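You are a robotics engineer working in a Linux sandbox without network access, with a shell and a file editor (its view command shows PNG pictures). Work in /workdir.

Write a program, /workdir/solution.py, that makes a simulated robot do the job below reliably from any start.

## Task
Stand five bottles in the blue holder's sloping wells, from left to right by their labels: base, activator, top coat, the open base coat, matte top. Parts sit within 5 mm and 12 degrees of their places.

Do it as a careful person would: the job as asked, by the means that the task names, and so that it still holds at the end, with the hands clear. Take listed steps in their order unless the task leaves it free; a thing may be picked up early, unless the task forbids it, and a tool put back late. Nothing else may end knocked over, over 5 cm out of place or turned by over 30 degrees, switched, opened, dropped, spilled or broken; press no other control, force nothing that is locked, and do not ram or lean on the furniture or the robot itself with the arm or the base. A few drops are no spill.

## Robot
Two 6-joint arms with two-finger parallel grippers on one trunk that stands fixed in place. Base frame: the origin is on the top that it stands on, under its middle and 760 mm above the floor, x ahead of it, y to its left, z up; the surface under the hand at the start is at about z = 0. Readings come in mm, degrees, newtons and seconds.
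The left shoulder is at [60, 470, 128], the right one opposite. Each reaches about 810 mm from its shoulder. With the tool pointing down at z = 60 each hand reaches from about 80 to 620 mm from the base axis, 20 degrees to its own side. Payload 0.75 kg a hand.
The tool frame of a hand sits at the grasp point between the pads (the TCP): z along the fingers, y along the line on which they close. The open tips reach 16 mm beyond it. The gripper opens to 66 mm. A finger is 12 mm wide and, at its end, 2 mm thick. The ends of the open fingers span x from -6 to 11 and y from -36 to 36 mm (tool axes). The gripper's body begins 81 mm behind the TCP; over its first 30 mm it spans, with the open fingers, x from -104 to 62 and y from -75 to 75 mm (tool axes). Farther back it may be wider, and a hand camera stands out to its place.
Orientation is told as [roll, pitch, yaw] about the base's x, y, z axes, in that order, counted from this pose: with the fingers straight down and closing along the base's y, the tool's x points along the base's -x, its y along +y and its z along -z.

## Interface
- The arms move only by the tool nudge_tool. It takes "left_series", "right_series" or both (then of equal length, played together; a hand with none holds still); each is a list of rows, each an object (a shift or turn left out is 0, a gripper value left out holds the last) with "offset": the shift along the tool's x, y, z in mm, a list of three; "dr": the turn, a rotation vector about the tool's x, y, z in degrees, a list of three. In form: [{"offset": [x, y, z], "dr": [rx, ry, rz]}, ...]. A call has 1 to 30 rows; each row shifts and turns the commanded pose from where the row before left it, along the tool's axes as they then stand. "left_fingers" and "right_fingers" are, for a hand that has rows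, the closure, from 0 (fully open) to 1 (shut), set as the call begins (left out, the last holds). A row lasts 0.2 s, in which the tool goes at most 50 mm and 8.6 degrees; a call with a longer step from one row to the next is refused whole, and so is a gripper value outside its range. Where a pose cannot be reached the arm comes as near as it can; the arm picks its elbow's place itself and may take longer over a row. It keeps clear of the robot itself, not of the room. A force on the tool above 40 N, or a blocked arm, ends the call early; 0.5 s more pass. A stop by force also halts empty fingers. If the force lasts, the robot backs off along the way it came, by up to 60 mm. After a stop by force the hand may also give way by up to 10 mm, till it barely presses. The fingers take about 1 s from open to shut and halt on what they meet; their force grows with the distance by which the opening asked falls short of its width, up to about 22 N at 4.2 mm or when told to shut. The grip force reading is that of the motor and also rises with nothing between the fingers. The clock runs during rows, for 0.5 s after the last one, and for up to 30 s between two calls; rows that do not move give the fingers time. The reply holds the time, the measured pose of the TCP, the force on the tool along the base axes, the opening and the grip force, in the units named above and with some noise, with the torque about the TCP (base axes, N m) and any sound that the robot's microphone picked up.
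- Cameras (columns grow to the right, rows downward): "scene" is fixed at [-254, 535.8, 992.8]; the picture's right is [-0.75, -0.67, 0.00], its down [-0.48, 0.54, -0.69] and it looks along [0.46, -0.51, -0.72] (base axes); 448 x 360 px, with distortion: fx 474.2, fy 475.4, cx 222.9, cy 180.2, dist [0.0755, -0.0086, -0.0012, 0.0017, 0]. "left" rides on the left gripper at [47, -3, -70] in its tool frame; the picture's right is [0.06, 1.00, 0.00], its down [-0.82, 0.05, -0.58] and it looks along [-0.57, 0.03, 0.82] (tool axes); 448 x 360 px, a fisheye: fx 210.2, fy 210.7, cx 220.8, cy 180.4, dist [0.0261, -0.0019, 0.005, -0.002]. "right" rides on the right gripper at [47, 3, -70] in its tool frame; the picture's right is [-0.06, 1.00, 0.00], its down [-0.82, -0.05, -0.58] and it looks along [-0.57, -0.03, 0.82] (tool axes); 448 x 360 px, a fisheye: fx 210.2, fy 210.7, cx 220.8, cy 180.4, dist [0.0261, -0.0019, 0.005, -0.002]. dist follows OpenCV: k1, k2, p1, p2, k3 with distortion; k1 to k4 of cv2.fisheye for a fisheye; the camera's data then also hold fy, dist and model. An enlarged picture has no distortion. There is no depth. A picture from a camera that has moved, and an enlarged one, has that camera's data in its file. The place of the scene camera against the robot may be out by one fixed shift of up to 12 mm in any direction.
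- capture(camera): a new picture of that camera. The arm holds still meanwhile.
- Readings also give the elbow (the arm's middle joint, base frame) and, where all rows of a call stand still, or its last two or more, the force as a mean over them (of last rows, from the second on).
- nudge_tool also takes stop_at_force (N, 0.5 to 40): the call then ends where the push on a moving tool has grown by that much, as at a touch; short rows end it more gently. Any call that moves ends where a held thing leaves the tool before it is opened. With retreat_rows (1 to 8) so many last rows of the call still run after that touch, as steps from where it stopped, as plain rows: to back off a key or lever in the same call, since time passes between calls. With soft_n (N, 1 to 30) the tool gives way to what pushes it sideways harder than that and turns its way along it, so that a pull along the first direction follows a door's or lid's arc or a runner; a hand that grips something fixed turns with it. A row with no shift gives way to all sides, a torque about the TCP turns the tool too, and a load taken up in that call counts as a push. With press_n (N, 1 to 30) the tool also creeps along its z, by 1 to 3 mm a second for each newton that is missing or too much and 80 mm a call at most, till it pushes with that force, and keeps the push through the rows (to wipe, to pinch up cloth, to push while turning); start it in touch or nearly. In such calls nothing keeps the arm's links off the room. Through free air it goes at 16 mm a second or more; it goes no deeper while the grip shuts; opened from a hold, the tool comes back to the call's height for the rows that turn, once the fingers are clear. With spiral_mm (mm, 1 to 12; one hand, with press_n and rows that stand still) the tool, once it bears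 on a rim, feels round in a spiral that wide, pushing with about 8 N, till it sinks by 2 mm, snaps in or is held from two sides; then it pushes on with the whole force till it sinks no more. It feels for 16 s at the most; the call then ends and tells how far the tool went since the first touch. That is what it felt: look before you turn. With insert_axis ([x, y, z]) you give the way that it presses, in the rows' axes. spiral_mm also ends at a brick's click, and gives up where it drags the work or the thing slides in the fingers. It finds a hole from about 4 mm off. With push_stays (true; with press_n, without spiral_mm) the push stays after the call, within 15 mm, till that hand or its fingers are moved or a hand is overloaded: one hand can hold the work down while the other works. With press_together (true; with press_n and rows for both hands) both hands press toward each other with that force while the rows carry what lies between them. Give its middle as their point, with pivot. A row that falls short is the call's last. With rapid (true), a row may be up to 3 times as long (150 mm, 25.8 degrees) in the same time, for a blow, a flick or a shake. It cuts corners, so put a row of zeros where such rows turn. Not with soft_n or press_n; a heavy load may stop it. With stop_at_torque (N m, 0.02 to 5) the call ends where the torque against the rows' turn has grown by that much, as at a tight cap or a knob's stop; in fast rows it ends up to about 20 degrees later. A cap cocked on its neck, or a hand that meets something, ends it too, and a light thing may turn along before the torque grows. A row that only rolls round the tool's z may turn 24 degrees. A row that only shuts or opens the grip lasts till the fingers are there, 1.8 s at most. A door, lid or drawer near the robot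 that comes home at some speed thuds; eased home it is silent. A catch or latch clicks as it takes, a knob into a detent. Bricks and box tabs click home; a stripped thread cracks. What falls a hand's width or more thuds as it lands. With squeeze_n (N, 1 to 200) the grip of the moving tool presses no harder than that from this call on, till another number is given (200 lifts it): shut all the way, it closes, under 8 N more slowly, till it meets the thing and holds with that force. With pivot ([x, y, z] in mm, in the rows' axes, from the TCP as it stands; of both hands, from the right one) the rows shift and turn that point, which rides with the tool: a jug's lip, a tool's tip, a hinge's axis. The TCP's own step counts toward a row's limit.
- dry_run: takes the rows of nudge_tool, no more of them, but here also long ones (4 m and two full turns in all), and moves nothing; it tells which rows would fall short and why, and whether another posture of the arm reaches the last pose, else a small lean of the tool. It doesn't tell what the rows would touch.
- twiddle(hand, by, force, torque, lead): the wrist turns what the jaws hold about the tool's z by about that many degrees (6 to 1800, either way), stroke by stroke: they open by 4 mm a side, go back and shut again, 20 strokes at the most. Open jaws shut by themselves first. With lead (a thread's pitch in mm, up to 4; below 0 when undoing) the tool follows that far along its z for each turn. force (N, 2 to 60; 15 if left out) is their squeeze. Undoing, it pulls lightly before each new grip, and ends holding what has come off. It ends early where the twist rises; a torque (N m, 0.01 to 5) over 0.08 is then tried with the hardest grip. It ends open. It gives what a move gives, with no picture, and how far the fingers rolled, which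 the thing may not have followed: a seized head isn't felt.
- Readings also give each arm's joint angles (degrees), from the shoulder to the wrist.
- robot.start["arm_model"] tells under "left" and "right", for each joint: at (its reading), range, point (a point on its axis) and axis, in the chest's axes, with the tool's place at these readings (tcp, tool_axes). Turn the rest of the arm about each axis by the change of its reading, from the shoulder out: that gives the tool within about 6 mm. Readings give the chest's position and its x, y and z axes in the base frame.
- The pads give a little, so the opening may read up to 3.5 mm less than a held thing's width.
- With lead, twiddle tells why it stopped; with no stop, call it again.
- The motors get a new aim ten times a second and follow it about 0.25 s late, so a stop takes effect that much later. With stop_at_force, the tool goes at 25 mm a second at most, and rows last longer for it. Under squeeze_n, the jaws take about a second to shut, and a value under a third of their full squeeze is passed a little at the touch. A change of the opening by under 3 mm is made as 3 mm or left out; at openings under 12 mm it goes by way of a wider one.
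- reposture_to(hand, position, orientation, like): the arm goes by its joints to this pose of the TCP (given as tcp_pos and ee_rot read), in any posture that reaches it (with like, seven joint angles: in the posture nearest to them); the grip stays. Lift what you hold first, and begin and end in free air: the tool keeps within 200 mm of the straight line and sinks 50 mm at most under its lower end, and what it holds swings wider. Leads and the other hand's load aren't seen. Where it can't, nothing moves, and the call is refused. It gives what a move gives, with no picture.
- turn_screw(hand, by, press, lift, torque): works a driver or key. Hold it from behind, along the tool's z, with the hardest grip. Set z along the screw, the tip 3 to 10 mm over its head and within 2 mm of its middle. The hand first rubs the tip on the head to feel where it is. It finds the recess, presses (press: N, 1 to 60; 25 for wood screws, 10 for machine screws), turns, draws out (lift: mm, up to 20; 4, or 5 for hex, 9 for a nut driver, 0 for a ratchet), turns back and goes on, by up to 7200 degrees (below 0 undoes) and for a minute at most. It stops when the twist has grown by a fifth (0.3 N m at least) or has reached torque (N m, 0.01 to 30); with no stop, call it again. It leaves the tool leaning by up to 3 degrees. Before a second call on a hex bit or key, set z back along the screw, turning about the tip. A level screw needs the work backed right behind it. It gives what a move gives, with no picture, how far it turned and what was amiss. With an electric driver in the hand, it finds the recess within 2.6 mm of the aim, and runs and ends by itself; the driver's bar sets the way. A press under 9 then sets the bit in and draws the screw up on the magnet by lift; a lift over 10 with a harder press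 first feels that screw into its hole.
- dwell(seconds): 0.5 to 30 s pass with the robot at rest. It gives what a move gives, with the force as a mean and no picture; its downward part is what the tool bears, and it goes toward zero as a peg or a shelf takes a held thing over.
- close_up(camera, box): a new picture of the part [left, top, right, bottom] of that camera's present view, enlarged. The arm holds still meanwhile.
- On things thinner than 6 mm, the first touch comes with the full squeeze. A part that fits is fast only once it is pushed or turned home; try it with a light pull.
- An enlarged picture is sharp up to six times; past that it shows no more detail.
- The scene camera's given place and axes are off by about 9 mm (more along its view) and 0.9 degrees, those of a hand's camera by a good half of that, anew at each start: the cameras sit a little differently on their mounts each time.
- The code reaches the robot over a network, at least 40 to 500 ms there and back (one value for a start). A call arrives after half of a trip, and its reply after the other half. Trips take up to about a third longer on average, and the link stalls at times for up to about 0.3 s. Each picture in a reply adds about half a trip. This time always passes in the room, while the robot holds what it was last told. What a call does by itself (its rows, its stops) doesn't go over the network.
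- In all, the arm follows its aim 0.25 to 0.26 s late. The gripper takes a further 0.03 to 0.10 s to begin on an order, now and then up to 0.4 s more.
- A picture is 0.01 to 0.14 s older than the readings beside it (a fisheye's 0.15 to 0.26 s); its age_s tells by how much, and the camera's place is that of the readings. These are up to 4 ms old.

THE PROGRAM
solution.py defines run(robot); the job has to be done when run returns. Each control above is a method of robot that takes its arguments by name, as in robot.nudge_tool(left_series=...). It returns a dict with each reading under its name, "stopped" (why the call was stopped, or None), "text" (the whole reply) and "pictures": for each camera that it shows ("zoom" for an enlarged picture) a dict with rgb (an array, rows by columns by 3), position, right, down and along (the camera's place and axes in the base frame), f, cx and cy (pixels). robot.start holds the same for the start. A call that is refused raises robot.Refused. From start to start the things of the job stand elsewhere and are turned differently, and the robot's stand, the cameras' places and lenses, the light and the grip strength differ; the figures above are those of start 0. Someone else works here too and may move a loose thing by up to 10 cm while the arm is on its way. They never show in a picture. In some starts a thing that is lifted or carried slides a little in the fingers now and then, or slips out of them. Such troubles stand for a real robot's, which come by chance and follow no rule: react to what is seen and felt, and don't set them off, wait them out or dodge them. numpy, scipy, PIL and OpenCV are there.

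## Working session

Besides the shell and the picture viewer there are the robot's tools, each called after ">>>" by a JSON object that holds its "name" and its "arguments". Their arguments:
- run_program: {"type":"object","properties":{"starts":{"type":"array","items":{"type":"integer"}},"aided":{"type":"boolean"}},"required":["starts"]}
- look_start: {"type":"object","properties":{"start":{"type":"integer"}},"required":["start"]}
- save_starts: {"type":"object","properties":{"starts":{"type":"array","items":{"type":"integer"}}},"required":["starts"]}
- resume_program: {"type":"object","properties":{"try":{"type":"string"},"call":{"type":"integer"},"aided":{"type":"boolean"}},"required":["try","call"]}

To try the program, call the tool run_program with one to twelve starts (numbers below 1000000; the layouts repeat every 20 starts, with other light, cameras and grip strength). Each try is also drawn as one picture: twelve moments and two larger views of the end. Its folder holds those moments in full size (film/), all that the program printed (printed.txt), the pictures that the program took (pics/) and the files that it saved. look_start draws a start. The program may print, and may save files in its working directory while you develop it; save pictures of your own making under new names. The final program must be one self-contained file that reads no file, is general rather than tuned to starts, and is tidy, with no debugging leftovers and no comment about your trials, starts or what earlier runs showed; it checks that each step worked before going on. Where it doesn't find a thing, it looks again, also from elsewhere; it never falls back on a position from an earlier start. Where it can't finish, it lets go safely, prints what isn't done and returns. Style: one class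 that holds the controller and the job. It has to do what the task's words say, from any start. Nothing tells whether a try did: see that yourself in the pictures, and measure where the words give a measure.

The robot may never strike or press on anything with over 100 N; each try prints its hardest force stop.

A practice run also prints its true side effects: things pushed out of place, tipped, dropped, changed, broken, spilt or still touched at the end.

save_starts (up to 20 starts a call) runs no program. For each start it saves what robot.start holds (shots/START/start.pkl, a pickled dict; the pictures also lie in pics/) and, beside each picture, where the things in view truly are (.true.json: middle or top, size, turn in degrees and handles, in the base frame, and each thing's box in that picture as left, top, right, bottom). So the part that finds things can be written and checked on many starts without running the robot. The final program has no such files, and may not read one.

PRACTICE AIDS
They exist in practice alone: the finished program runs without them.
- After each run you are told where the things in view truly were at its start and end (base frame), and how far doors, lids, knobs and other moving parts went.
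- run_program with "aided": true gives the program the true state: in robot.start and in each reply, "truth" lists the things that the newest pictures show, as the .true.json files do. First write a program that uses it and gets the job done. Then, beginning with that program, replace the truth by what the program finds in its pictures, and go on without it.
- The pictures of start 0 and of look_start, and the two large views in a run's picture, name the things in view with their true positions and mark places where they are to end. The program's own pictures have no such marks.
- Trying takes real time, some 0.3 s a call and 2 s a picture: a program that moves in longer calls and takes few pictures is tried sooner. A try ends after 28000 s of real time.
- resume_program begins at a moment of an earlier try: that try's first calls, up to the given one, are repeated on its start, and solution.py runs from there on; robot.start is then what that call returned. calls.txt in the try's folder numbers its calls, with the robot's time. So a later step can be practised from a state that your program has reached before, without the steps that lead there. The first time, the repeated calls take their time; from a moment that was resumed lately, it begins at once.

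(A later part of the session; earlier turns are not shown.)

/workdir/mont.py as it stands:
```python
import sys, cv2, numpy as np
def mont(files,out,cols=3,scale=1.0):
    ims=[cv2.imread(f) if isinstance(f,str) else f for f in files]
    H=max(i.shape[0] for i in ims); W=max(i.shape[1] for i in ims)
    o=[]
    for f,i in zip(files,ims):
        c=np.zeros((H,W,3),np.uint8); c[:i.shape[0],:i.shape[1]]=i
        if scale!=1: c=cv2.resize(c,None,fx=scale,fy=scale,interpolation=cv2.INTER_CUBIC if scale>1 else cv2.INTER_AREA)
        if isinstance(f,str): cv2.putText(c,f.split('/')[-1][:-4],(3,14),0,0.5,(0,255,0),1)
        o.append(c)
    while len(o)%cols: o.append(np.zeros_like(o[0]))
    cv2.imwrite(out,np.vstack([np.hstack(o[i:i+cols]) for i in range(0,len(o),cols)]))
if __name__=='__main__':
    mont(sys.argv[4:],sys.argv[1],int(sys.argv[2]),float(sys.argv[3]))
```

```bash
cd /workdir && sed -n 800,1174p main.py
```

```text
        return self.strokes(cv2.resize(np.float32(image), size, interpolation=cv2.INTER_AREA), 0.35)

    @staticmethod
    def unrolled(view, pose, radius, arcs, heights):
        """The picture on a cylinder round the bottle, at these arcs (mm) from the side that faces the eye."""
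        ring = heading(azimuth_of(apply(inv(pose), view.pose[:3, 3])) + np.degrees(arcs / BODY)) * radius
        return sample(view.rgb, project(view, apply(pose, ring + np.multiply.outer(heights, Z)[:, None])), 0)

    def read_label(self, view, bottle):
        """The label whose word shows, or None; turns the bottle's frame to the label."""
        arcs, heights = np.arange(-20, 20, 1 / PRINT_SCALE), np.arange(28.6, 19.4, -1 / PRINT_SCALE)
        strip = self.strokes(self.unrolled(view, bottle.pose, BODY, arcs, heights)[..., 1].copy(), 0.25)
        matches = {label: cv2.matchTemplate(strip, word, cv2.TM_CCOEFF_NORMED).max(0)
                   for label, word in self.words.items()}
        label, second = sorted(matches, key=lambda label: -matches[label].max())[:2]
        if matches[label].max() < max(0.7, matches[second].max() + 0.08) or LABELS[label].shape is not bottle.shape:
            return None
        middle = np.degrees(arcs[matches[label].argmax() + self.words[label].shape[1] // 2] / BODY)
        facing = azimuth_of(apply(inv(bottle.pose), view.pose[:3, 3])) + middle + LABELS[label].aside
        bottle.pose = bottle.pose @ frame(rot=turn((facing - 180) * Z))
        return label

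    def has_colours(self, view, pose, shape):
        """Whether band, shoulder and cap have the colours of this shape."""
        def colour(radius, heights, arc=9):
            patch = self.unrolled(view, pose, radius, np.linspace(-arc, arc, 15), np.array(heights, float))
            return np.median(patch.reshape(-1, 3), 0) + 4

        band, shoulder = colour(BODY, shape.band - np.array([0.6, 1.0, 1.4])), colour(12.3, [34.5, 35.5, 36.5])
        cap = colour(8, [52, 56, 60, 64], 12)
        return (band[0] > 1.3 * band[2] and band[1] > 1.1 * band[2]
                and (shoulder[1] > band[1]) == (shape is PALE) and (cap[0] < 0.55 * band[0]) == (shape is not OPEN))

    # ------------------------------------------------------------------ finding the bottles

    def bottle(self, label):
        return next((bottle for bottle in self.bottles if bottle.label == label), None)

    def forget(self, *bottles):
        self.bottles = [kept for kept in self.bottles if not any(kept is bottle for bottle in bottles)]

    def is_new(self, pose, within):
        middle = apply(pose, BODY * Z)
        return all(norm((apply(bottle.pose, BODY * Z) - middle)[:2]) > within for bottle in self.bottles)

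    def name(self, bottle, label):
        self.forget(self.bottle(label))
        bottle.label, bottle.number = label, list(LABELS).index(label)

    def measure_new(self, arm, point):
        """Measures the unknown bottle that stands, or after a mishap lies, nearest to the point."""
        view, guesses = self.look(arm), []
        for axes in [[Z], heading(np.arange(0, 360, 15))][:1 + self.mishap]:
            spots = [spot for spot in self.spot_bottles(view, axes, point) if self.is_new(spot.pose, 26)]
            if spots:
                guesses.append(max(spots, key=lambda spot: spot.score - norm(spot.pose[:3, 3] - point) / 150).pose)
        if not guesses:
            return None, view
        view = self.look(arm, np.vstack([self.box_of(guess, PALE, 12) for guess in guesses]))
        guesses += [twisted(guess, np.r_[0, 0, 0, yaw * Z]) for guess in guesses[1:] for yaw in (-10, 10)]
        fits = [(*self.fit_bottle(view, shape, guesses, (8, 4), 14), shape) for shape in SHAPES]
        fits = [(pose, share, shape if self.has_colours(view, pose, shape) else None)
                for pose, share, shape in fits if share > 0.6]
        if not fits:
            return None, view
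        pose, _, shape = max(fits, key=lambda fit: (fit[2] is not None, fit[1]))
        return Record(pose=self.level(view, pose), shape=shape, label=None, seated=False), view

    def inspect(self, point):
        """Takes a near look at what was spotted here, from more sides until its label can be read."""
        bottle = None
        for azimuth in (10, 50, -35, 90, -75, 130, -115):
            offsets = np.array([0, -15, 15] + [-30, 30, -50, 50] * (bottle is None))
            arm = self.go_and_see(self.arms, point * [1, 1, 0] + 45 * Z, azimuth + offsets, 105)
            if arm is None:
                continue
            self.forget(bottle)
            seen, view = self.measure_new(arm, point)
            bottle = seen or bottle
            if bottle is None:
                return
            self.bottles.append(bottle)
            point = bottle.pose[:3, 3]
            label = seen and seen.shape and self.read_label(view, seen)
            if label:
                self.name(bottle, label)
            if label or bottle.shape is None or bottle.pose[2, 2] < 0.7:
                return

    def name_last_of_shape(self):
        """A bottle whose label cannot be seen is known if it is the only one left of its shape."""
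        for shape in SHAPES:
            labels = [label for label in LABELS if LABELS[label].shape is shape and not self.bottle(label)]
            unnamed = [bottle for bottle in self.bottles if bottle.shape is shape and not bottle.label]
            if len(labels) == len(unnamed) == 1:
                self.name(unnamed[0], labels[0])

    def find_bottles(self):
        """Looks over the table from one station after another until every bottle is known."""
        axes = np.r_[[Z], heading(np.arange(0, 360, 30))][:None if self.mishap else 1]
        for station in STATIONS:
            if all(map(self.bottle, LABELS)):
                return
            spots = [spot for arm in self.arms[::-1] if self.visit(arm, station)
                     for spot in self.spot_bottles(self.look(arm), axes)]
            tried = []
            for spot in sorted(spots, key=lambda spot: norm(spot.pose[:2, 3]) / 500 - spot.score):
                point = apply(spot.pose, BODY * Z)
                if self.is_new(spot.pose, 35) and all(norm(point - other) > 25 for other in tried):
                    tried.append(point)
                    self.inspect(point)
                    self.name_last_of_shape()
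                if all(map(self.bottle, LABELS)):
                    return

    # ------------------------------------------------------------------ planning

    @staticmethod
    def grasp_pose(bottle, azimuth, tilt, back=0.0):
        """Tool pose on the bottle's cap or neck, tilted against its axis, this far before the grasp."""
        rot = swing(Z, bottle.pose[:3, 2]) @ pointing(azimuth, tilt)
        return frame(apply(bottle.pose, bottle.shape.grip * Z), rot) @ frame(-(7 + back) * Z)

    @staticmethod
    def holding(hold, target, spin):
        """Tool pose that brings a bottle held like this to the target, the hand spun round the bottle."""
        rot = target[:3, :3] @ pointing(spin, angle(-hold[:3, 2], Z))
        rot = swing(rot @ hold[:3, 2], target[:3, 2]) @ rot
        return frame(target[:3, 3] - rot @ hold[:3, 3], rot)

    def insertion(self, hold, number, spin):
        """Tool poses with the bottle high over its well, lined up with it and in it."""
        over = self.well_pose(number, DESCENT[0][0])
        return [self.holding(hold, target, spin) for target in (shifted(over, [-15, 0, 35]), over, self.well_pose(number))]

    def spins(self, arm, bottle, hold):
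        """The spins with which this arm might put the bottle in, and their costs."""
        spins = np.arange(-80, 81, 8)
        stages = [self.insertion(hold, bottle.number, spin) for spin in spins]
        return spins, self.cost(arm, stages, 28, bottle) + (spins / 60) ** 2

    @staticmethod
    def facing_cost(hold, spins):
        """Favours the spins that bring the label to the front."""
        side = azimuth_of(hold[2, :2])
        return abs(wrapped(spins - side)) / 150

    def plan(self, bottle):
        """Arms, azimuths and tilts with which the bottle can be taken and put in, the best first."""
        lying, options = bottle.pose[2, 2] < 0.7, []
        azimuths = [azimuth_of(bottle.pose[:3, 2])] if lying else np.arange(-120, 121, 8)
        for arm in self.arms:
            for tilt in (62, 70, 78, 86) if lying else (30, 36, 42, 48, 55):
                stages = [[self.grasp_pose(bottle, azimuth, tilt, back) for back in (0, 30, 85)]
                          for azimuth in azimuths]
                holds = [inv(stage[0]) @ bottle.pose for stage in stages]
                spins, costs = self.spins(arm, bottle, holds[0])
                for azimuth, hold, cost in zip(azimuths, holds, self.cost(arm, stages, 34, bottle)):
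                    cost += (costs + self.facing_cost(hold, spins)).min() + abs(tilt - 42) / 50
                    if np.isfinite(cost):
                        options.append((cost, arm, azimuth, tilt))
        return [option[1:] for option in sorted(options, key=lambda option: option[0])]

    # ------------------------------------------------------------------ handling a bottle

    def measure_free(self, arm, bottle, search):
        """Measures a bottle that the hand is nearing; forgets it if it is not there any more."""
        view = self.look(arm, self.box_of(bottle.pose, bottle.shape, search + 3))
        pose, share = self.fit_bottle(view, bottle.shape, [bottle.pose], (6, search / 12), search)
        found = share > 0.55 and distance(pose, bottle.pose) < search + 8
        if found:
            bottle.pose = self.level(view, pose)
        if not found or self.read_label(view, bottle) not in (None, bottle.label):
            self.forget(bottle)
            self.mishap = True
            raise RuntimeError("it is not where it was")

    def look_at_load(self, arm):
        bottle = arm.load
        if arm.gap < bottle.shape.width[0]:
            raise RuntimeError("it has slipped out of the fingers")
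        return self.look(arm, np.r_[self.box_of(bottle.pose, bottle.shape, 6), around(bottle.pose[:3, 3], 45)])

    def band_in_place(self, view, pose, shape):
        """Whether the edge of a bottle's orange band shows within a mm of where the pose puts it."""
        eye = apply(inv(pose), view.pose[:3, 3])
        rows = self.bottle_outline(shape, eye)
        rows, uv, normals = self.in_picture(view, pose, rows[(rows[:, 9:] == FROM_ORANGE).all(1)], self.cover(view))
        if len(rows) < 8:
            return False
        pixels = view.fx / norm(eye - shape.band * Z)
        offsets, strength = self.find_edges(view, uv, normals, rows[:, 9:], 4 * pixels)
        return np.mean((abs(offsets) < 0.9 * pixels) & (strength > 6)) > 0.6

    def measure_held(self, view):
        """Measures how the bottle sits in the fingers, where it may have slid or swung."""
        arm = view.arm
        bottle, tool = arm.load, self.pose_of(arm)
        pose, share = self.fit_bottle(view, bottle.shape, [bottle.pose], (2, 0.7), 0)
        if share < 0.8 or not self.band_in_place(view, pose, bottle.shape):
            guesses = [tool @ frame(7 * Z, turn(pivot * Y)) @ frame(-7 * Z) @ arm.hold @ frame(-slide * Z)
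                       for slide in range(-4, 25, 4) for pivot in (0, -10, 10, -20, 20, 32)]
            slid, slid_share = self.fit_bottle(view, bottle.shape, guesses, (3, 3), 2)
            if slid_share > share + 0.1 or not self.band_in_place(view, pose, bottle.shape):
                pose, share = slid, slid_share
        if share < 0.5 or not self.band_in_place(view, pose, bottle.shape):
            raise RuntimeError("it cannot be made out in the fingers")
        arm.hold, bottle.pose = inv(tool) @ pose, pose

    def pick(self, bottle):
        """Takes the bottle and lifts it; gives the arm."""
        for arm, azimuth, tilt in self.plan(bottle)[:12]:
            if self.travel(arm, self.grasp_pose(bottle, azimuth, tilt, 85),
                           [self.grasp_pose(bottle, azimuth, tilt)], opening=34):
                break
        else:
            raise RuntimeError("no hand can take it to its well")
        self.measure_free(arm, bottle, 22)
        for back in (30, 8, 0, 0, 0):
            if bottle.pose[2, 2] < 0.7:
                azimuth = azimuth_of(bottle.pose[:3, 2])
            self.glide(arm, self.grasp_pose(bottle, azimuth, tilt, back), 60 if back > 8 else 30)
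            self.measure_free(arm, bottle, 9 if back > 8 else 4)
            off = (inv(self.pose_of(arm)) @ self.grasp_pose(bottle, azimuth, tilt))[:3, 3]
            if (abs(off) < [2.6, 1.6, 2.6]).all():
                break
        if norm(off) > 6:
            raise RuntimeError("the hand does not get to it")
        self.set_fingers(arm, 0)
        if not bottle.shape.width[0] < arm.gap < bottle.shape.width[1]:
            raise RuntimeError("the fingers did not get hold of it")
        upright = bottle.pose[2, 2] > 0.7
        bottle.rest = bottle.pose if upright else frame(apply(bottle.pose, BODY * Z) - BODY * Z)
        arm.load, arm.hold = bottle, inv(self.pose_of(arm)) @ bottle.pose
        self.glide(arm, shifted(self.pose_of(arm), 45 * bottle.rest[:3, 2]), 60)
        self.measure_held(self.look_at_load(arm))
        return arm

    def bring(self, arm):
        """Carries the bottle to high over its well and measures the holder there; gives the spin."""
        bottle = arm.load
        for _ in range(3):
            spins, costs = self.spins(arm, bottle, arm.hold)
            costs += self.facing_cost(arm.hold, spins)
            for spin in spins[costs.argsort()[:np.isfinite(costs).sum()]]:
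                high, *then = self.insertion(arm.hold, bottle.number, spin)
                if self.travel(arm, high, then):
                    break
            else:
                raise RuntimeError("this hand cannot reach the well")
            expected, hold, view = self.holder, arm.hold, self.look_at_load(arm)
            if not self.band_in_place(view, bottle.pose, bottle.shape):
                self.measure_held(view)
            view = self.look(arm, np.vstack([around(well, 40) for well in apply(self.holder, WELLS)]))
            if not (self.measure_holder(view, expected, 15) or self.sight_holder(arm)):
                break
            if (distance(self.holder, expected) < 25 and angle(self.holder[:3, 0], expected[:3, 0]) < 10
                    and distance(arm.hold, hold) < 8):
                return spin
        self.holder_found = False
        raise RuntimeError("the holder is not where it was")

    def insert(self, arm, spin):
        """Lines the bottle up with its well and lowers it in, looking at both after every step."""
        bottle, step = arm.load, 0
        for _ in range(18):
            height, back, slack = DESCENT[step]
            target = self.well_pose(bottle.number, height, back)
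            self.glide(arm, self.holding(arm.hold, target, spin), 30 if step else 50)
            view = self.look_at_load(arm)
            steady = self.band_in_place(view, bottle.pose, bottle.shape)
            if not (step or steady):
                self.measure_held(view)
            seen = self.measure_holder(view, self.holder, 0 if step else 8)
            if not (step or seen):
                self.holder_found = False
                raise RuntimeError("its well cannot be made out")
            if step and not (steady and (seen or height < 0)):
                step = 0
                continue
            off = (inv(self.well_pose(bottle.number, height, back)) @ bottle.pose)[:3, 3]
            if height + off[2] < -12:
                return
            if height < 0 and off[2] > 7:
                step = 2
            elif norm(off[:2]) < slack:
                step = min(step + 1, len(DESCENT) - 1)
        raise RuntimeError("it does not go into its well")

    def let_go(self, arm):
        """Opens the fingers a little and draws the hand back along them."""
        arm.load = None
        self.set_fingers(arm, max(arm.gap + 14, 28))
        self.glide(arm, self.pose_of(arm) @ frame(-45 * Z), 60)

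    def sits_in_well(self, arm, bottle):
        """Whether the bottle shows at the bottom of its well; notes its pose where it is stuck higher."""
        seat = self.well_pose(bottle.number)
        view = self.look(arm, np.r_[self.box_of(seat, bottle.shape, 12), around(seat[:3, 3], 60)])
        self.measure_holder(view, self.holder, 0)
        guesses = [self.well_pose(bottle.number, height) for height in (-WELL_DEPTH, -12, -4)]
        pose, share = self.fit_bottle(view, bottle.shape, guesses[:1], (1.5, 1.5), 0)
        if share < 0.6:
            pose, share = self.fit_bottle(view, bottle.shape, guesses, (3, 3), 4)
        if share < 0.5:
            self.forget(bottle)
            self.mishap = True
            return False
        bottle.pose = pose
        bottle.seated = distance(pose, guesses[0]) < 5 and angle(pose[:3, 2], guesses[0][:3, 2]) < 9
        return bottle.seated

    def rack(self, label):
        if not self.holder_found:
            self.find_holder()
            self.align_arms()
        if not self.bottle(label):
            self.find_bottles()
        bottle = self.bottle(label)
        if not bottle:
            raise RuntimeError("it was not found")
        arm = self.pick(bottle)
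        self.insert(arm, self.bring(arm))
        self.let_go(arm)
        if not self.sits_in_well(arm, bottle):
            raise RuntimeError("it is not seen sitting in its well")

    def free_hand(self, arm):
        """After a failed step: puts a held bottle back where it stood, and takes the open hand away."""
        bottle = arm.load
        if bottle:
            self.set_fingers(arm, 0)
        if bottle and arm.gap > bottle.shape.width[0]:
            self.glide(arm, shifted(self.pose_of(arm), 25 * bottle.pose[:3, 2] * (bottle.pose[2, 2] > 0.7)), 40)
            spins = np.arange(-120, 121, 15)
            stages = [[self.holding(arm.hold, bottle.rest @ frame(h * Z), spin) for h in (25, 0)] for spin in spins]
            for above, down in [stages[k] for k in self.cost(arm, stages, 30, bottle).argsort()[:8]]:
                if self.travel(arm, above, [down]):
                    self.glide(arm, down, 25)
                    break
            else:
                raise RuntimeError("there is no way to put it down")
        elif bottle:
            self.forget(bottle)
            self.mishap = True
        if bottle or self.lowest(arm, self.pose_of(arm)) < DARK.top + 10:
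            self.let_go(arm)

    # ------------------------------------------------------------------ the job

    def attempt(self, what, step, *arguments):
        try:
            step(*arguments)
            return True
        except (RuntimeError, self.robot.Refused) as trouble:
            print(f"{what}: {trouble}")
            return False

    def undone(self):
        return [label for label in LABELS if not (self.bottle(label) and self.bottle(label).seated)]

    def run(self):
        if all([self.attempt("getting ready", self.calibrate_camera, arm) for arm in self.arms]):
            for label in list(LABELS) * 2:
                for _ in range(3):
                    if label in self.undone() and not self.attempt(label, self.rack, label):
                        for arm in self.arms:
                            self.attempt("letting go", self.free_hand, arm)
        for arm in self.arms:
            self.attempt("parking", self.park, arm)
        print("Not in their wells: " + ", ".join(self.undone()) if self.undone() else "All five bottles are in.")


def run(robot):
    BottleRacker(robot).run()
```

```bash
cd /workdir && cat dev3.py && cat off2.py && cat summ.py && cat rec.py
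```

```text
import pickle, time, traceback
np.set_printoptions(suppress=True,linewidth=200,precision=2)
_out=open('dev.txt','w')
def P(*a): print(*a,file=_out,flush=True)
class Log:
    def __init__(s,robot): s._r=robot; s.start=robot.start; s.Refused=robot.Refused; s.log=[('start',{},robot.start)]
    def __getattr__(s,n):
        f=getattr(s._r,n)
        def g(**k):
            r=f(**k); s.log.append((n,k,r))
            if r.get('stopped'): P('   STOPPED',len(s.log)-1,r['stopped'])
            extra=[l for l in r['text'].split('\n') if n=='nudge_tool' and not l.startswith(('t:','left_','right_','chest','left joints','right joints'))]
            if extra: P('   TEXT',len(s.log)-1,extra)
            if n=='dry_run' and 'short' in r['text']: P('   DRY',len(s.log)-1,r['text'][:330])
            return r
        return g
    def save(s): pickle.dump(s.log,open('log.pkl','wb'))
def _pp(p): return f'{p[:3,3].round(1)} ax{p[:3,2].round(2)}'
def _hs(h):
    ax=h[:3,2]; t=-h[:3,3]; return np.array([np.degrees(np.arctan2(-ax[0],-ax[2])),np.degrees(np.arcsin(ax[1])),t@unit(np.cross(Y,ax)),t[1],t@ax]).round(1)
class Dev(BottleRacker):
    def N(self): return len(self.robot.log)-1
    def draw(self,view,pose,outline,mask):
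        if not hasattr(view,'dbg'): view.dbg=np.clip(view.rgb[...,::-1]**.8*3.03,0,255).astype(np.uint8).copy(); view.n=self.N()
        rows,uv,nr=self.in_picture(view,pose,outline(apply(inv(pose),view.pose[:3,3])),mask)
        if len(rows):
            o,s=self.find_edges(view,uv,nr,rows[:,9:],2.5)
            for (u,v),ok in zip(uv,(abs(o)<1)&(s>3)): cv2.circle(view.dbg,(int(u*8),int(v*8)),7,(0,255,0) if ok else (0,0,255),-1,cv2.LINE_AA,3)
        cv2.imwrite(f'fit{view.n:03d}.jpg',view.dbg)
    def fit(self,view,guess,outline,spread,search,mask):
        pose,share=super().fit(view,guess,outline,spread,search,mask)
        if outline==self.holder_outline: self.hf.append((share,pose,mask))
        if spread==(6,.15) and share>.6: P('   finger %.2f'%share,pose[:3,3])
        return pose,share
    def fit_bottle(self,view,shape,guesses,spread,search):
        pose,share=super().fit_bottle(view,shape,guesses,spread,search)
        self.draw(view,pose,lambda e:self.bottle_outline(shape,e),self.cover(view)); P('     fit',self.N(),shape.name,len(guesses),'%.2f'%share,twist(guesses[0],pose).round(1),_pp(pose))
        return pose,share
    def spot_bottles(self,view,axes,near=None):
        S=super().spot_bottles(view,axes,near)
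        i=np.clip(view.rgb[...,::-1],0,255).astype(np.uint8).copy()
        for s in S:
            a,b=project(view,apply(s.pose,[[0,0,0],[0,0,s.shape.top]])).astype(int); cv2.line(i,tuple(a),tuple(b),(0,255,0),1); cv2.putText(i,f'{s.shape.name[0]}{s.score*100:.0f}',tuple(a),0,.4,(255,0,0),1)
        cv2.imwrite(f'spot{self.N():03d}_{len(axes)}.jpg',i)
        P('   spots',self.N(),' '.join(f'{s.shape.name[0]}{s.score:.2f}({s.pose[0,3]:.0f},{s.pose[1,3]:.0f}{"" if s.pose[2,2]>.5 else " L%.0f"%azimuth_of(s.pose[:3,2])})' for s in S)); return S
    def spot_holder(self,view):
        g=super().spot_holder(view); P('   spot_holder',self.N(),None if g is None else (g[:3,3],round(azimuth_of(g[:3,0])))); return g
    def has_colours(self,view,pose,shape):
        r=super().has_colours(view,pose,shape)
        c=lambda radius,heights,arc=9:(np.median(self.unrolled(view,pose,radius,np.linspace(-arc,arc,15),np.array(heights,float)).reshape(-1,3),0)+4).round().astype(int)
        P('     colours',shape.name,r,'band',c(BODY,shape.band-np.array([.6,1,1.4])),'sh',c(12.3,[34.5,35.5,36.5]),'cap',c(8,[52,56,60,64],12)); return r
    def read_label(self,view,bottle):
        arcs,heights=np.arange(-20,20,1/PRINT_SCALE),np.arange(28.6,19.4,-1/PRINT_SCALE)
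        strip=self.strokes(self.unrolled(view,bottle.pose,BODY,arcs,heights)[...,1].copy(),.25)
        sc=np.array([cv2.matchTemplate(strip,w,cv2.TM_CCOEFF_NORMED).max() for w in self.words.values()])
        r=super().read_label(view,bottle); P('     read',r,sc,'yaw %.0f'%(azimuth_of(bottle.pose[:3,0])-90)); return r
    def inspect(self,point): P('  inspect',self.N(),point); return super().inspect(point)
    def plan(self,b):
        t=time.time(); r=super().plan(b); P('  plan',b.label,_pp(b.pose),len(r),[(a.name,int(z),t_) for a,z,t_ in r[:3]],'%.1fs'%(time.time()-t)); return r
    def travel(self,arm,goal,then=(),opening=66):
        r=super().travel(arm,goal,then,opening); P('   travel',self.N(),arm.name,_pp(goal),r,'err',twist(self.pose_of(arm),goal).round(1) if r else '','lean',arm.lean[:2]); return r
    def glide(self,arm,goal,speed):
        super().glide(arm,goal,speed); P('    glide',self.N(),'err',twist(self.pose_of(arm),goal).round(1),'F',self.robot.log[-1][2][arm.name+'_contact_force'],'gap',arm.gap)
    def measure_held(self,view):
        arm=view.arm; h=arm.hold; super().measure_held(view); d=inv(h)@arm.hold; P('     hold',_hs(arm.hold))
        if norm(d[:3,3])>4: print('   SLID',arm.load.label,self.N(),d[:3,3].round(1),np.degrees(d[:2,2]).round(1)); P('   SLID',d[:3,3])
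    def band_in_place(self,view,pose,shape):
        r=super().band_in_place(view,pose,shape)
        if not r: P('     BAND OFF',self.N())
        return r
    def measure_holder(self,view,guess,search):
        self.hf=[]; cam=view.pose; r=super().measure_holder(view,guess,search); b=view.arm.load
        share,pose,mask=max(self.hf,key=lambda f:f[0]); new=view.pose; view.pose=cam; self.draw(view,pose,self.holder_outline,mask); view.pose=new
        P('     holderfit',self.N(),' '.join('%.2f'%f[0] for f in self.hf),twist(guess,pose).round(1),self.holder[:3,3].round(1),*(lambda d:('REL',d[:3,3].round(1),np.degrees(d[:2,2]).round(1)))(inv(self.well_pose(b.number,0))@b.pose) if b else '')
        return r
    def insert(self,arm,spin): P('  insert spin',spin); return super().insert(arm,spin)
    def align_arms(self): super().align_arms(); P('  shift',self.arms[0].shift,[a.lean for a in self.arms])
    def rack(self,label): P('==',label,self.N()); return super().rack(label)
    def attempt(self,what,step,*a):
        r=super().attempt(what,step,*a)
        if not r: P('  FAILED',what,self.N()); print('    at call',self.N())
        return r
def run(robot):
    robot=Log(robot)
    try: Dev(robot).run()
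    finally: robot.save()
import pickle,sys,glob,time
exec(open('main.py').read())
np.set_printoptions(suppress=True,linewidth=200,precision=2)
SH={s.name:s for s in SHAPES}; SH[None]=None
J=BottleRacker(Record(start=pickle.load(open('shots/0/start.pkl','rb'))))
def recs(*pats): return [r for p in pats for f in sorted(glob.glob(f'runs/{p}/rec.pkl')) for r in pickle.load(open(f,'rb'))]
def setup(r):
    v=J.make_view(r.pic,r.pose.copy()); J.holder=r.holder
    J.bottles=[Record(pose=b.pose,shape=SH[b.shape],seated=b.seated,label=b.label,number=b.number) for b in r.bottles]
    a=J.arms[r.arm.name=='right']; a.gap=r.arm.gap; a.mount=r.arm.mount; a.hold=r.arm.hold
    a.load=r.arm.load and J.bottle(r.arm.load.label); v.arm=a; v.tool=r.pose@inv(a.mount); return v
def draw(v,items,txt='',k=1):
    i=np.clip(v.rgb[...,::-1]**.8*3.03,0,255).astype(np.uint8).copy(); i=cv2.resize(i,None,fx=k,fy=k,interpolation=cv2.INTER_CUBIC)
    for pose,outline,mask in items:
        rows,uv,nr=J.in_picture(v,pose,outline(apply(inv(pose),v.pose[:3,3])),mask)
        if not len(rows): continue
        o,s=J.find_edges(v,uv,nr,rows[:,9:],2.5)
        for (x,y),ok in zip((uv+.5)*k-.5,(abs(o)<1)&(s>3)): cv2.circle(i,(int(x*8),int(y*8)),8,(0,255,0) if ok else (0,0,255),-1,cv2.LINE_AA,3)
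    cv2.putText(i,txt,(2,14),0,.5,(255,0,0),2); return i
def bo(v,pose,shape): return (pose,lambda e:J.bottle_outline(shape,e),J.cover(v))
def grid(I,cols,f='v/a.png',s=1):
    h=max(i.shape[0] for i in I); w=max(i.shape[1] for i in I); rows=-(-len(I)//cols); o=np.zeros((rows*h,cols*w,3),np.uint8)
    for k,i in enumerate(I): o[k//cols*h:k//cols*h+i.shape[0],k%cols*w:k%cols*w+i.shape[1]]=i
    cv2.imwrite(f,cv2.resize(o,None,fx=s,fy=s,interpolation=cv2.INTER_AREA))
def hs(tool,pose):
    "pivot angle, side tilt, TCP in bottle frame (forward, lateral, height)"
    h=inv(tool)@pose; ax=h[:3,2]; t=-h[:3,3]; fw=unit(np.cross(Y,ax)); 
    return np.array([np.degrees(np.arctan2(-ax[0],-ax[2])),np.degrees(np.arcsin(ax[1])),t@fw,t[1],t@ax])
import sys,re,glob
for d in [x for p in sys.argv[1:] for x in sorted(glob.glob(f'runs/{p}'))]:
    print(d); out=''
    for l in open(d+'/dev.txt'):
        w=l.split()
        if l.startswith('=='): out+=f'\n {w[1][:3]}{w[2][:1] if len(w)>3 else ""}@{w[-1]} '
        elif w[0]=='plan': m=re.search(r"\[\('(\w)\w+', (-?\d+), (\d+)",l); out+='%s%s/%s '%m.groups() if m else 'NOPLAN '
        elif w[0]=='insert': out+=f's{w[2]} '
        elif w[0]=='inspect': out+='i'
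        elif w[0]=='holderfit':
            sh=max(map(float,re.findall(r'\d\.\d\d(?= )',l.split('[')[0])))
            m=re.search(r'REL \[([^\]]*)\]',l); out+=f'{sh*100:.0f}'+('(%.0f,%.0f,%.0f) '%tuple(map(float,m[1].split())) if m else ' ')
        elif w[0] in('FAILED','SLID','BAND','STOPPED','DRY'): out+=f'**{w[0]}{w[-1] if w[0] in("FAILED","BAND") else ""} '
    print(out.replace('-0,','0,').replace('-0)','0)')[1:])
# replay a run's log through the solution that made it and record all fits
import pickle,sys,os,copy,types,io,contextlib
src=open(sys.argv[1]).read()
for d in sys.argv[2:]:
    L=pickle.load(open(d+'/log.pkl','rb')); d=os.path.abspath(d)
    os.makedirs('/tmp/rp',exist_ok=True); cwd=os.getcwd(); os.chdir('/tmp/rp')
    G={}; exec(src,G)
    class End(BaseException): pass
    class Rep:
        start=L[0][2]; Refused=KeyError; log=[0]
        def __getattr__(s,n):
            def g(**k):
                i=len(s.log)
                if i>=len(L) or L[i][0]!=n: print('diverged/end',i,len(L),file=sys.stderr); raise End
                s.log.append(L[i]); return L[i][2]
            return g
    R=[]; B=G['BottleRacker']; np=G['np']; NS=types.SimpleNamespace
    def bot(b): return NS(pose=b.pose.copy(),shape=b.shape and b.shape.name,seated=b.seated,label=b.label,number=getattr(b,'number',None))
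    class Rec(B):
        def look(s,arm,points=None):
            v=super().look(arm,points); n=len(s.robot.log)-1
            pic=next(iter(L[n][2]['pictures'].values())); import inspect
            v.rec=NS(n=n,pic=pic,pose=v.pose.copy(),arm=NS(name=arm.name,gap=arm.gap,mount=arm.mount.copy(),load=arm.load and bot(arm.load),hold=arm.hold),holder=s.holder,bottles=[bot(b) for b in s.bottles],by=inspect.stack()[1].function,by2=inspect.stack()[2].function,fits=[],run=os.path.basename(d))
            R.append(v.rec); return v
        def fit_bottle(s,view,shape,guesses,spread,search):
            r=super().fit_bottle(view,shape,guesses,spread,search); view.rec.fits.append(NS(shape=shape.name,guess=guesses[0],n=len(guesses),pose=r[0],share=r[1],cam=view.pose.copy())); return r
    try:
        with contextlib.redirect_stdout(io.StringIO()): Rec(Rep()).run()
    except (End,Exception) as e: print('ended',repr(e)[:80])
    os.chdir(cwd); pickle.dump(R,open(d+'/rec.pkl','wb')); print(d,len(R))
```

```bash
cd /workdir && python3 summ.py '015_start402' '015_start406' '015_start415'; ls runs | tail -12; ls runs/015_start402 | head; (for d in runs/015_start*; do python3 rec.py sol15.py $d; done) 2>&1 | tail -12
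```

```text
runs/015_start402
 bas@4 94 100 99 iiiiil16/42 **SLID 96(-29,-4,67) s-8 90(-1,-3,33) 81(1,2,15) 88(-3,0,6) 91(-2,0,0) 89(-2,0,-9) 90(1,0,-16) 76 
 act@85 r8/42 92(-26,-4,44) s32 36(-4,5,34) **FAILED104 **FAILED106 
 act@106 **FAILED106 **FAILED107 
 act@107 **FAILED107 **FAILED108 
 topc@108 **FAILED108 **FAILED109 
 topc@109 **FAILED109 **FAILED110 
 topc@110 **FAILED110 **FAILED111 
 basc@111 **FAILED111 **FAILED112 
 basc@112 **FAILED112 **FAILED113 
 basc@113 **FAILED113 **FAILED114 
 matt@114 **FAILED114 **FAILED115 
 matt@115 **FAILED115 **FAILED116 
 matt@116 93 100 45(-123,-42,26) r24/42 **FAILED134 
 act@141 r-32/42 90(-23,-7,53) s32 28(-3,-2,33) **FAILED159 
 act@166 93 99 99 r-32/42 90(-25,-8,61) s32 27(-4,0,35) **FAILED198 
 act@206 93 99 100 r120/42 88(-23,-14,50) s40 39(-4,0,33) **FAILED240 
 topc@248 94 100 99 r40/42 98(-31,-5,55) s8 93(-4,4,41) 83(0,0,17) 85(-1,0,7) 87(-2,0,2) 75(0,-1,-8) 77(-1,1,-15) 79 
 basc@296 r8/42 89(-26,-4,57) s24 80(-2,-2,30) 78(-1,-2,15) 75(-1,-1,7) 78(-2,1,3) 67(-2,0,-8) 69(0,0,-18) 69 
 matt@327 ir16/42 94(-33,-1,60) s0 85(0,-2,30) 84(-1,1,20) 80(-3,0,12) 88(-2,-1,1) 94(0,1,-10) 88(-1,1,-15) 61 
runs/015_start406
 bas@4 95 100 99 iiiiil48/42 97(-26,7,57) s-8 86(-2,-3,33) 84(-1,1,21) 88(-3,-1,10) 89(-2,0,1) 84(-1,0,-8) 83(0,1,-16) 74 
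 act@79 r8/48 87(-26,-2,76) s32 43(-2,0,30) **FAILED98 
 act@106 93 100 99 l-40/30 94(-26,6,68) s-40 91(-1,2,27) 93(1,0,18) 86(0,2,7) 83(-1,0,2) 84(0,0,-10) 79(-1,0,-18) 74 
 topc@152 r88/42 **FAILED156 
 topc@156 ir88/42 **FAILED171 
 topc@171 ir88/42 **FAILED186 
 basc@186 r8/42 90(-26,-5,67) s8 69(-4,-1,32) 76(-4,1,21) 80(-3,-1,6) 77(-2,0,3) 79(-1,1,-9) 83(-1,1,-18) 71 
 matt@217 r32/42 **SLID 93(-26,8,59) s0 84(-1,0,30) 90(-3,0,19) 98(-2,0,10) 100(-1,1,2) 95(0,0,-9) 97(-1,0,-17) 71 
 topc@248 il56/48 95(-32,4,52) s0 88(-2,1,33) 81(-1,0,22) 77(0,2,2) 81(-1,-1,2) 76(0,1,-10) 79(0,-1,-14) 69 
runs/015_start415
 bas@4 94 100 99 iiiiil16/42 53(-29,-1,58) 96(-44,-16,59) s-8 87(-1,-2,32) 84(0,1,15) 83(-1,0,7) 86(-2,1,2) 88(0,0,-9) 86(0,0,-16) 81 
 act@89 r8/48 38(-28,2,57) **FAILED107 
 act@114 93 99 99 r8/48 82(-34,8,71) s40 22(1,-1,28) **FAILED146 
 act@153 94 99 100 r-8/48 81(-36,8,73) s40 41(1,0,31) **FAILED185 
 topc@193 94 100 99 l32/42 98(-39,-12,57) s-24 85(-1,-2,36) 86(1,1,10) 85(-1,0,5) 87(-1,1,1) 88(-2,1,-9) 89(-1,0,-15) 82 
 basc@239 r8/42 40(-28,0,58) 29(-28,0,58) **FAILED258 
 basc@265 91 97 94 r120/42 80(-27,8,69) s32 89(1,-1,32) 79(1,-1,11) 80(0,0,5) 81(0,-1,-1) 85(-2,1,-6) 78(0,1,-15) 70 
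 matt@312 r32/42 89(-30,6,53) s-8 75(0,1,33) 77(-2,0,17) 77(-3,0,7) 78(-2,1,2) 72(0,0,-9) 67(1,0,-19) 70 
 act@343 l-96/30 62(-26,-2,55) 53(-26,-2,55) **FAILED366 
 act@374 94 83 91 l-120/30 90(-38,-9,60) s-32 92(-1,-2,30) 83(-1,0,19) 82(-2,0,8) 78(-2,1,1) 74(-1,0,-8) 76(0,0,-16) 72 
014_start327
014_start330
015_start402
015_start405
015_start406
015_start408
015_start409
015_start411
015_start412
015_start413
015_start414
015_start415
calls.txt
dev.txt
film
film.png
fit008.jpg
fit012.jpg
fit017.jpg
fit029.jpg
fit033.jpg
fit037.jpg
/workdir/runs/015_start402 142
/workdir/runs/015_start405 92
/workdir/runs/015_start406 120
/workdir/runs/015_start408 93
/workdir/runs/015_start409 94
/workdir/runs/015_start411 93
/workdir/runs/015_start412 91
/workdir/runs/015_start413 92
/workdir/runs/015_start414 94
/workdir/runs/015_start415 171
```

```bash
cd /workdir && grep -n "holderfit" runs/015_start402/dev.txt | sed -n 12,22p; grep -n holderfit runs/015_start406/dev.txt | sed -n 12,14p;  grep -n holderfit runs/015_start415/dev.txt | sed -n '4,5p;13,24p'; python3 mont.py v/a.png 3 1 runs/015_start402/fit10[2-4].jpg runs/015_start406/fit09[6-8].jpg  runs/015_start415/fit146.jpg runs/015_start415/fit185.jpg runs/015_start402/fit159.jpg
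```

```text
142:     holderfit 102 0.38 0.33 0.92 0.91 [ 6.5  1.7  6.6 -0.5 -1.1  1.4] [414.5   4.1  35.1] REL [-26.1  -3.7  43.6] [ 1.8 -0.5]
145:     holderfit 104 0.00 0.00 0.00 0.36 [ 4.1  6.5 -3.1 -0.3 -0.7 -1.6] [414.5   4.1  35.1] REL [-4.   4.8 34.1] [-0.1 -0.5]
191:     holderfit 122 0.93 0.93 0.93 0.93 [ 3.1 -5.4 -1.8  1.  -0.6  2.5] [411.5  -4.6  29.5]
194:     holderfit 126 1.00 1.00 1.00 1.00 [ 2.5 -1.5  1.4  0.5 -0.1 -1.6] [416.3  -2.3  31.2]
197:     holderfit 131 0.16 0.45 0.41 0.28 [-12.2  -1.5  -1.   -0.7   0.2  -0.9] [416.3  -2.3  31.2] REL [-122.7  -41.7   26.4] [-22.8   0.9]
225:     holderfit 157 0.88 0.62 0.90 0.89 [-2.8  4.8  4.4 -0.5 -0.3 -0.5] [412.8   3.5  35.5] REL [-22.7  -6.9  52.7] [0.4 0.1]
228:     holderfit 159 0.00 0.00 0.00 0.28 [ 7.6  2.9 -0.3 -0.5 -0.2 -0.2] [412.8   3.5  35.5] REL [-3.3 -1.5 32.7] [ 0.2 -0. ]
237:     holderfit 171 0.93 0.93 0.93 0.93 [ 1.7 -2.1  0.1 -0.5  0.2  2.4] [412.1  -4.6  29.3]
240:     holderfit 175 0.99 0.99 0.99 0.99 [-1.2 -1.4  1.5  0.4 -0.2  3.3] [416.6  -2.1  31.2]
243:     holderfit 180 0.99 0.99 0.99 0.99 [ 4.7  1.2  0.1  0.   0.8 -2.2] [416.2  -2.8  31.3]
262:     holderfit 196 0.89 0.87 0.89 0.90 [-2.6  5.   4.4 -0.7 -0.4  0.1] [413.    4.   35.6] REL [-25.   -8.2  60.6] [ 0.3 -0.9]
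122:     holderfit 96 0.36 0.87 0.87 0.31 [-11.2   2.5 -10.4  -0.9   1.    1.3] [414.3   1.8  19.2] REL [-26.3  -2.2  76.5] [-0.9 -1.9]
125:     holderfit 98 0.00 0.00 0.00 0.43 [ 2.3  5.2 -7.3 -0.1  0.1  0.7] [414.3   1.8  19.2] REL [-2.3  0.2 29.7] [0.1 0.3]
134:     holderfit 111 0.93 0.93 0.93 0.92 [-1.8 -3.3  0.8  0.4 -0.7  1.1] [426.1  -0.6  30.3]
102:     holderfit 72 0.28 0.38 0.53 0.50 [ 0.3 16.1  0.5  3.6 -3.5 -1.1] [413.3  -5.6  37.7] REL [-29.2  -1.2  58.3] [0.3 0.2]
104:     holderfit 74 0.96 0.96 0.96 0.96 [-4.8  3.6  1.   0.6 -2.1  1.6] [416.7   6.2  31.8] REL [-43.6 -15.8  59.2] [2.2 3.5]
139:     holderfit 106 0.25 0.38 0.26 0.21 [ -4.2 -16.2  -7.1  -0.2  -0.1   0.9] [412.7   3.8  33.3] REL [-27.6   1.5  56.9] [ 0.2 -0. ]
149:     holderfit 119 0.93 0.93 0.93 0.93 [-4.3  3.4  4.8 -0.2  0.3  1. ] [410.5  -3.9  34.9]
152:     holderfit 123 0.99 0.99 0.99 0.99 [-9.1 -0.9  6.7  0.6  0.4  0.6] [413.6  -5.9  37.4]
155:     holderfit 128 0.99 0.99 0.99 0.99 [-7.7  0.7  8.6 -0.4 -0.4  2.2] [413.6  -6.7  38. ]
174:     holderfit 144 0.82 0.47 0.82 0.82 [  2.6  -4.9 -10.6  -0.2  -1.4   0.2] [413.  -10.7  27.6] REL [-34.    8.2  71. ] [ 1.4 -0.8]
177:     holderfit 146 0.00 0.00 0.00 0.22 [ 5.2  7.2 -4.7  0.1  0.1 -0. ] [413.  -10.7  27.6] REL [ 0.6 -0.6 27.7] [0.4 0.2]
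186:     holderfit 158 0.94 0.94 0.94 0.94 [-5.9  2.3  7.2 -0.6 -0.4  1. ] [410.8  -3.9  34.9]
189:     holderfit 162 0.99 0.99 0.99 0.99 [-9.4 -1.2  6.9  0.6  0.4  0.6] [413.3  -6.2  37.7]
192:     holderfit 167 1.00 1.00 1.00 1.00 [-6.2 -2.   6.6 -0.3  1.   2.3] [413.4  -5.6  38. ]
211:     holderfit 183 0.81 0.45 0.80 0.79 [  3.4  -6.7 -10.7  -0.5  -1.4   0.1] [413.6 -11.3  27.4] REL [-36.5   7.6  73. ] [ 1.2 -0.8]
214:     holderfit 185 0.00 0.00 0.00 0.41 [  1.8   7.2 -14.    0.5   0.9  -1.1] [413.6 -11.3  27.4] REL [ 0.9  0.5 30.8] [-0.1 -0. ]
223:     holderfit 198 0.94 0.93 0.94 0.94 [-5.1  2.7  7.3 -0.6 -0.5  1. ] [411.4  -3.6  35. ]
```

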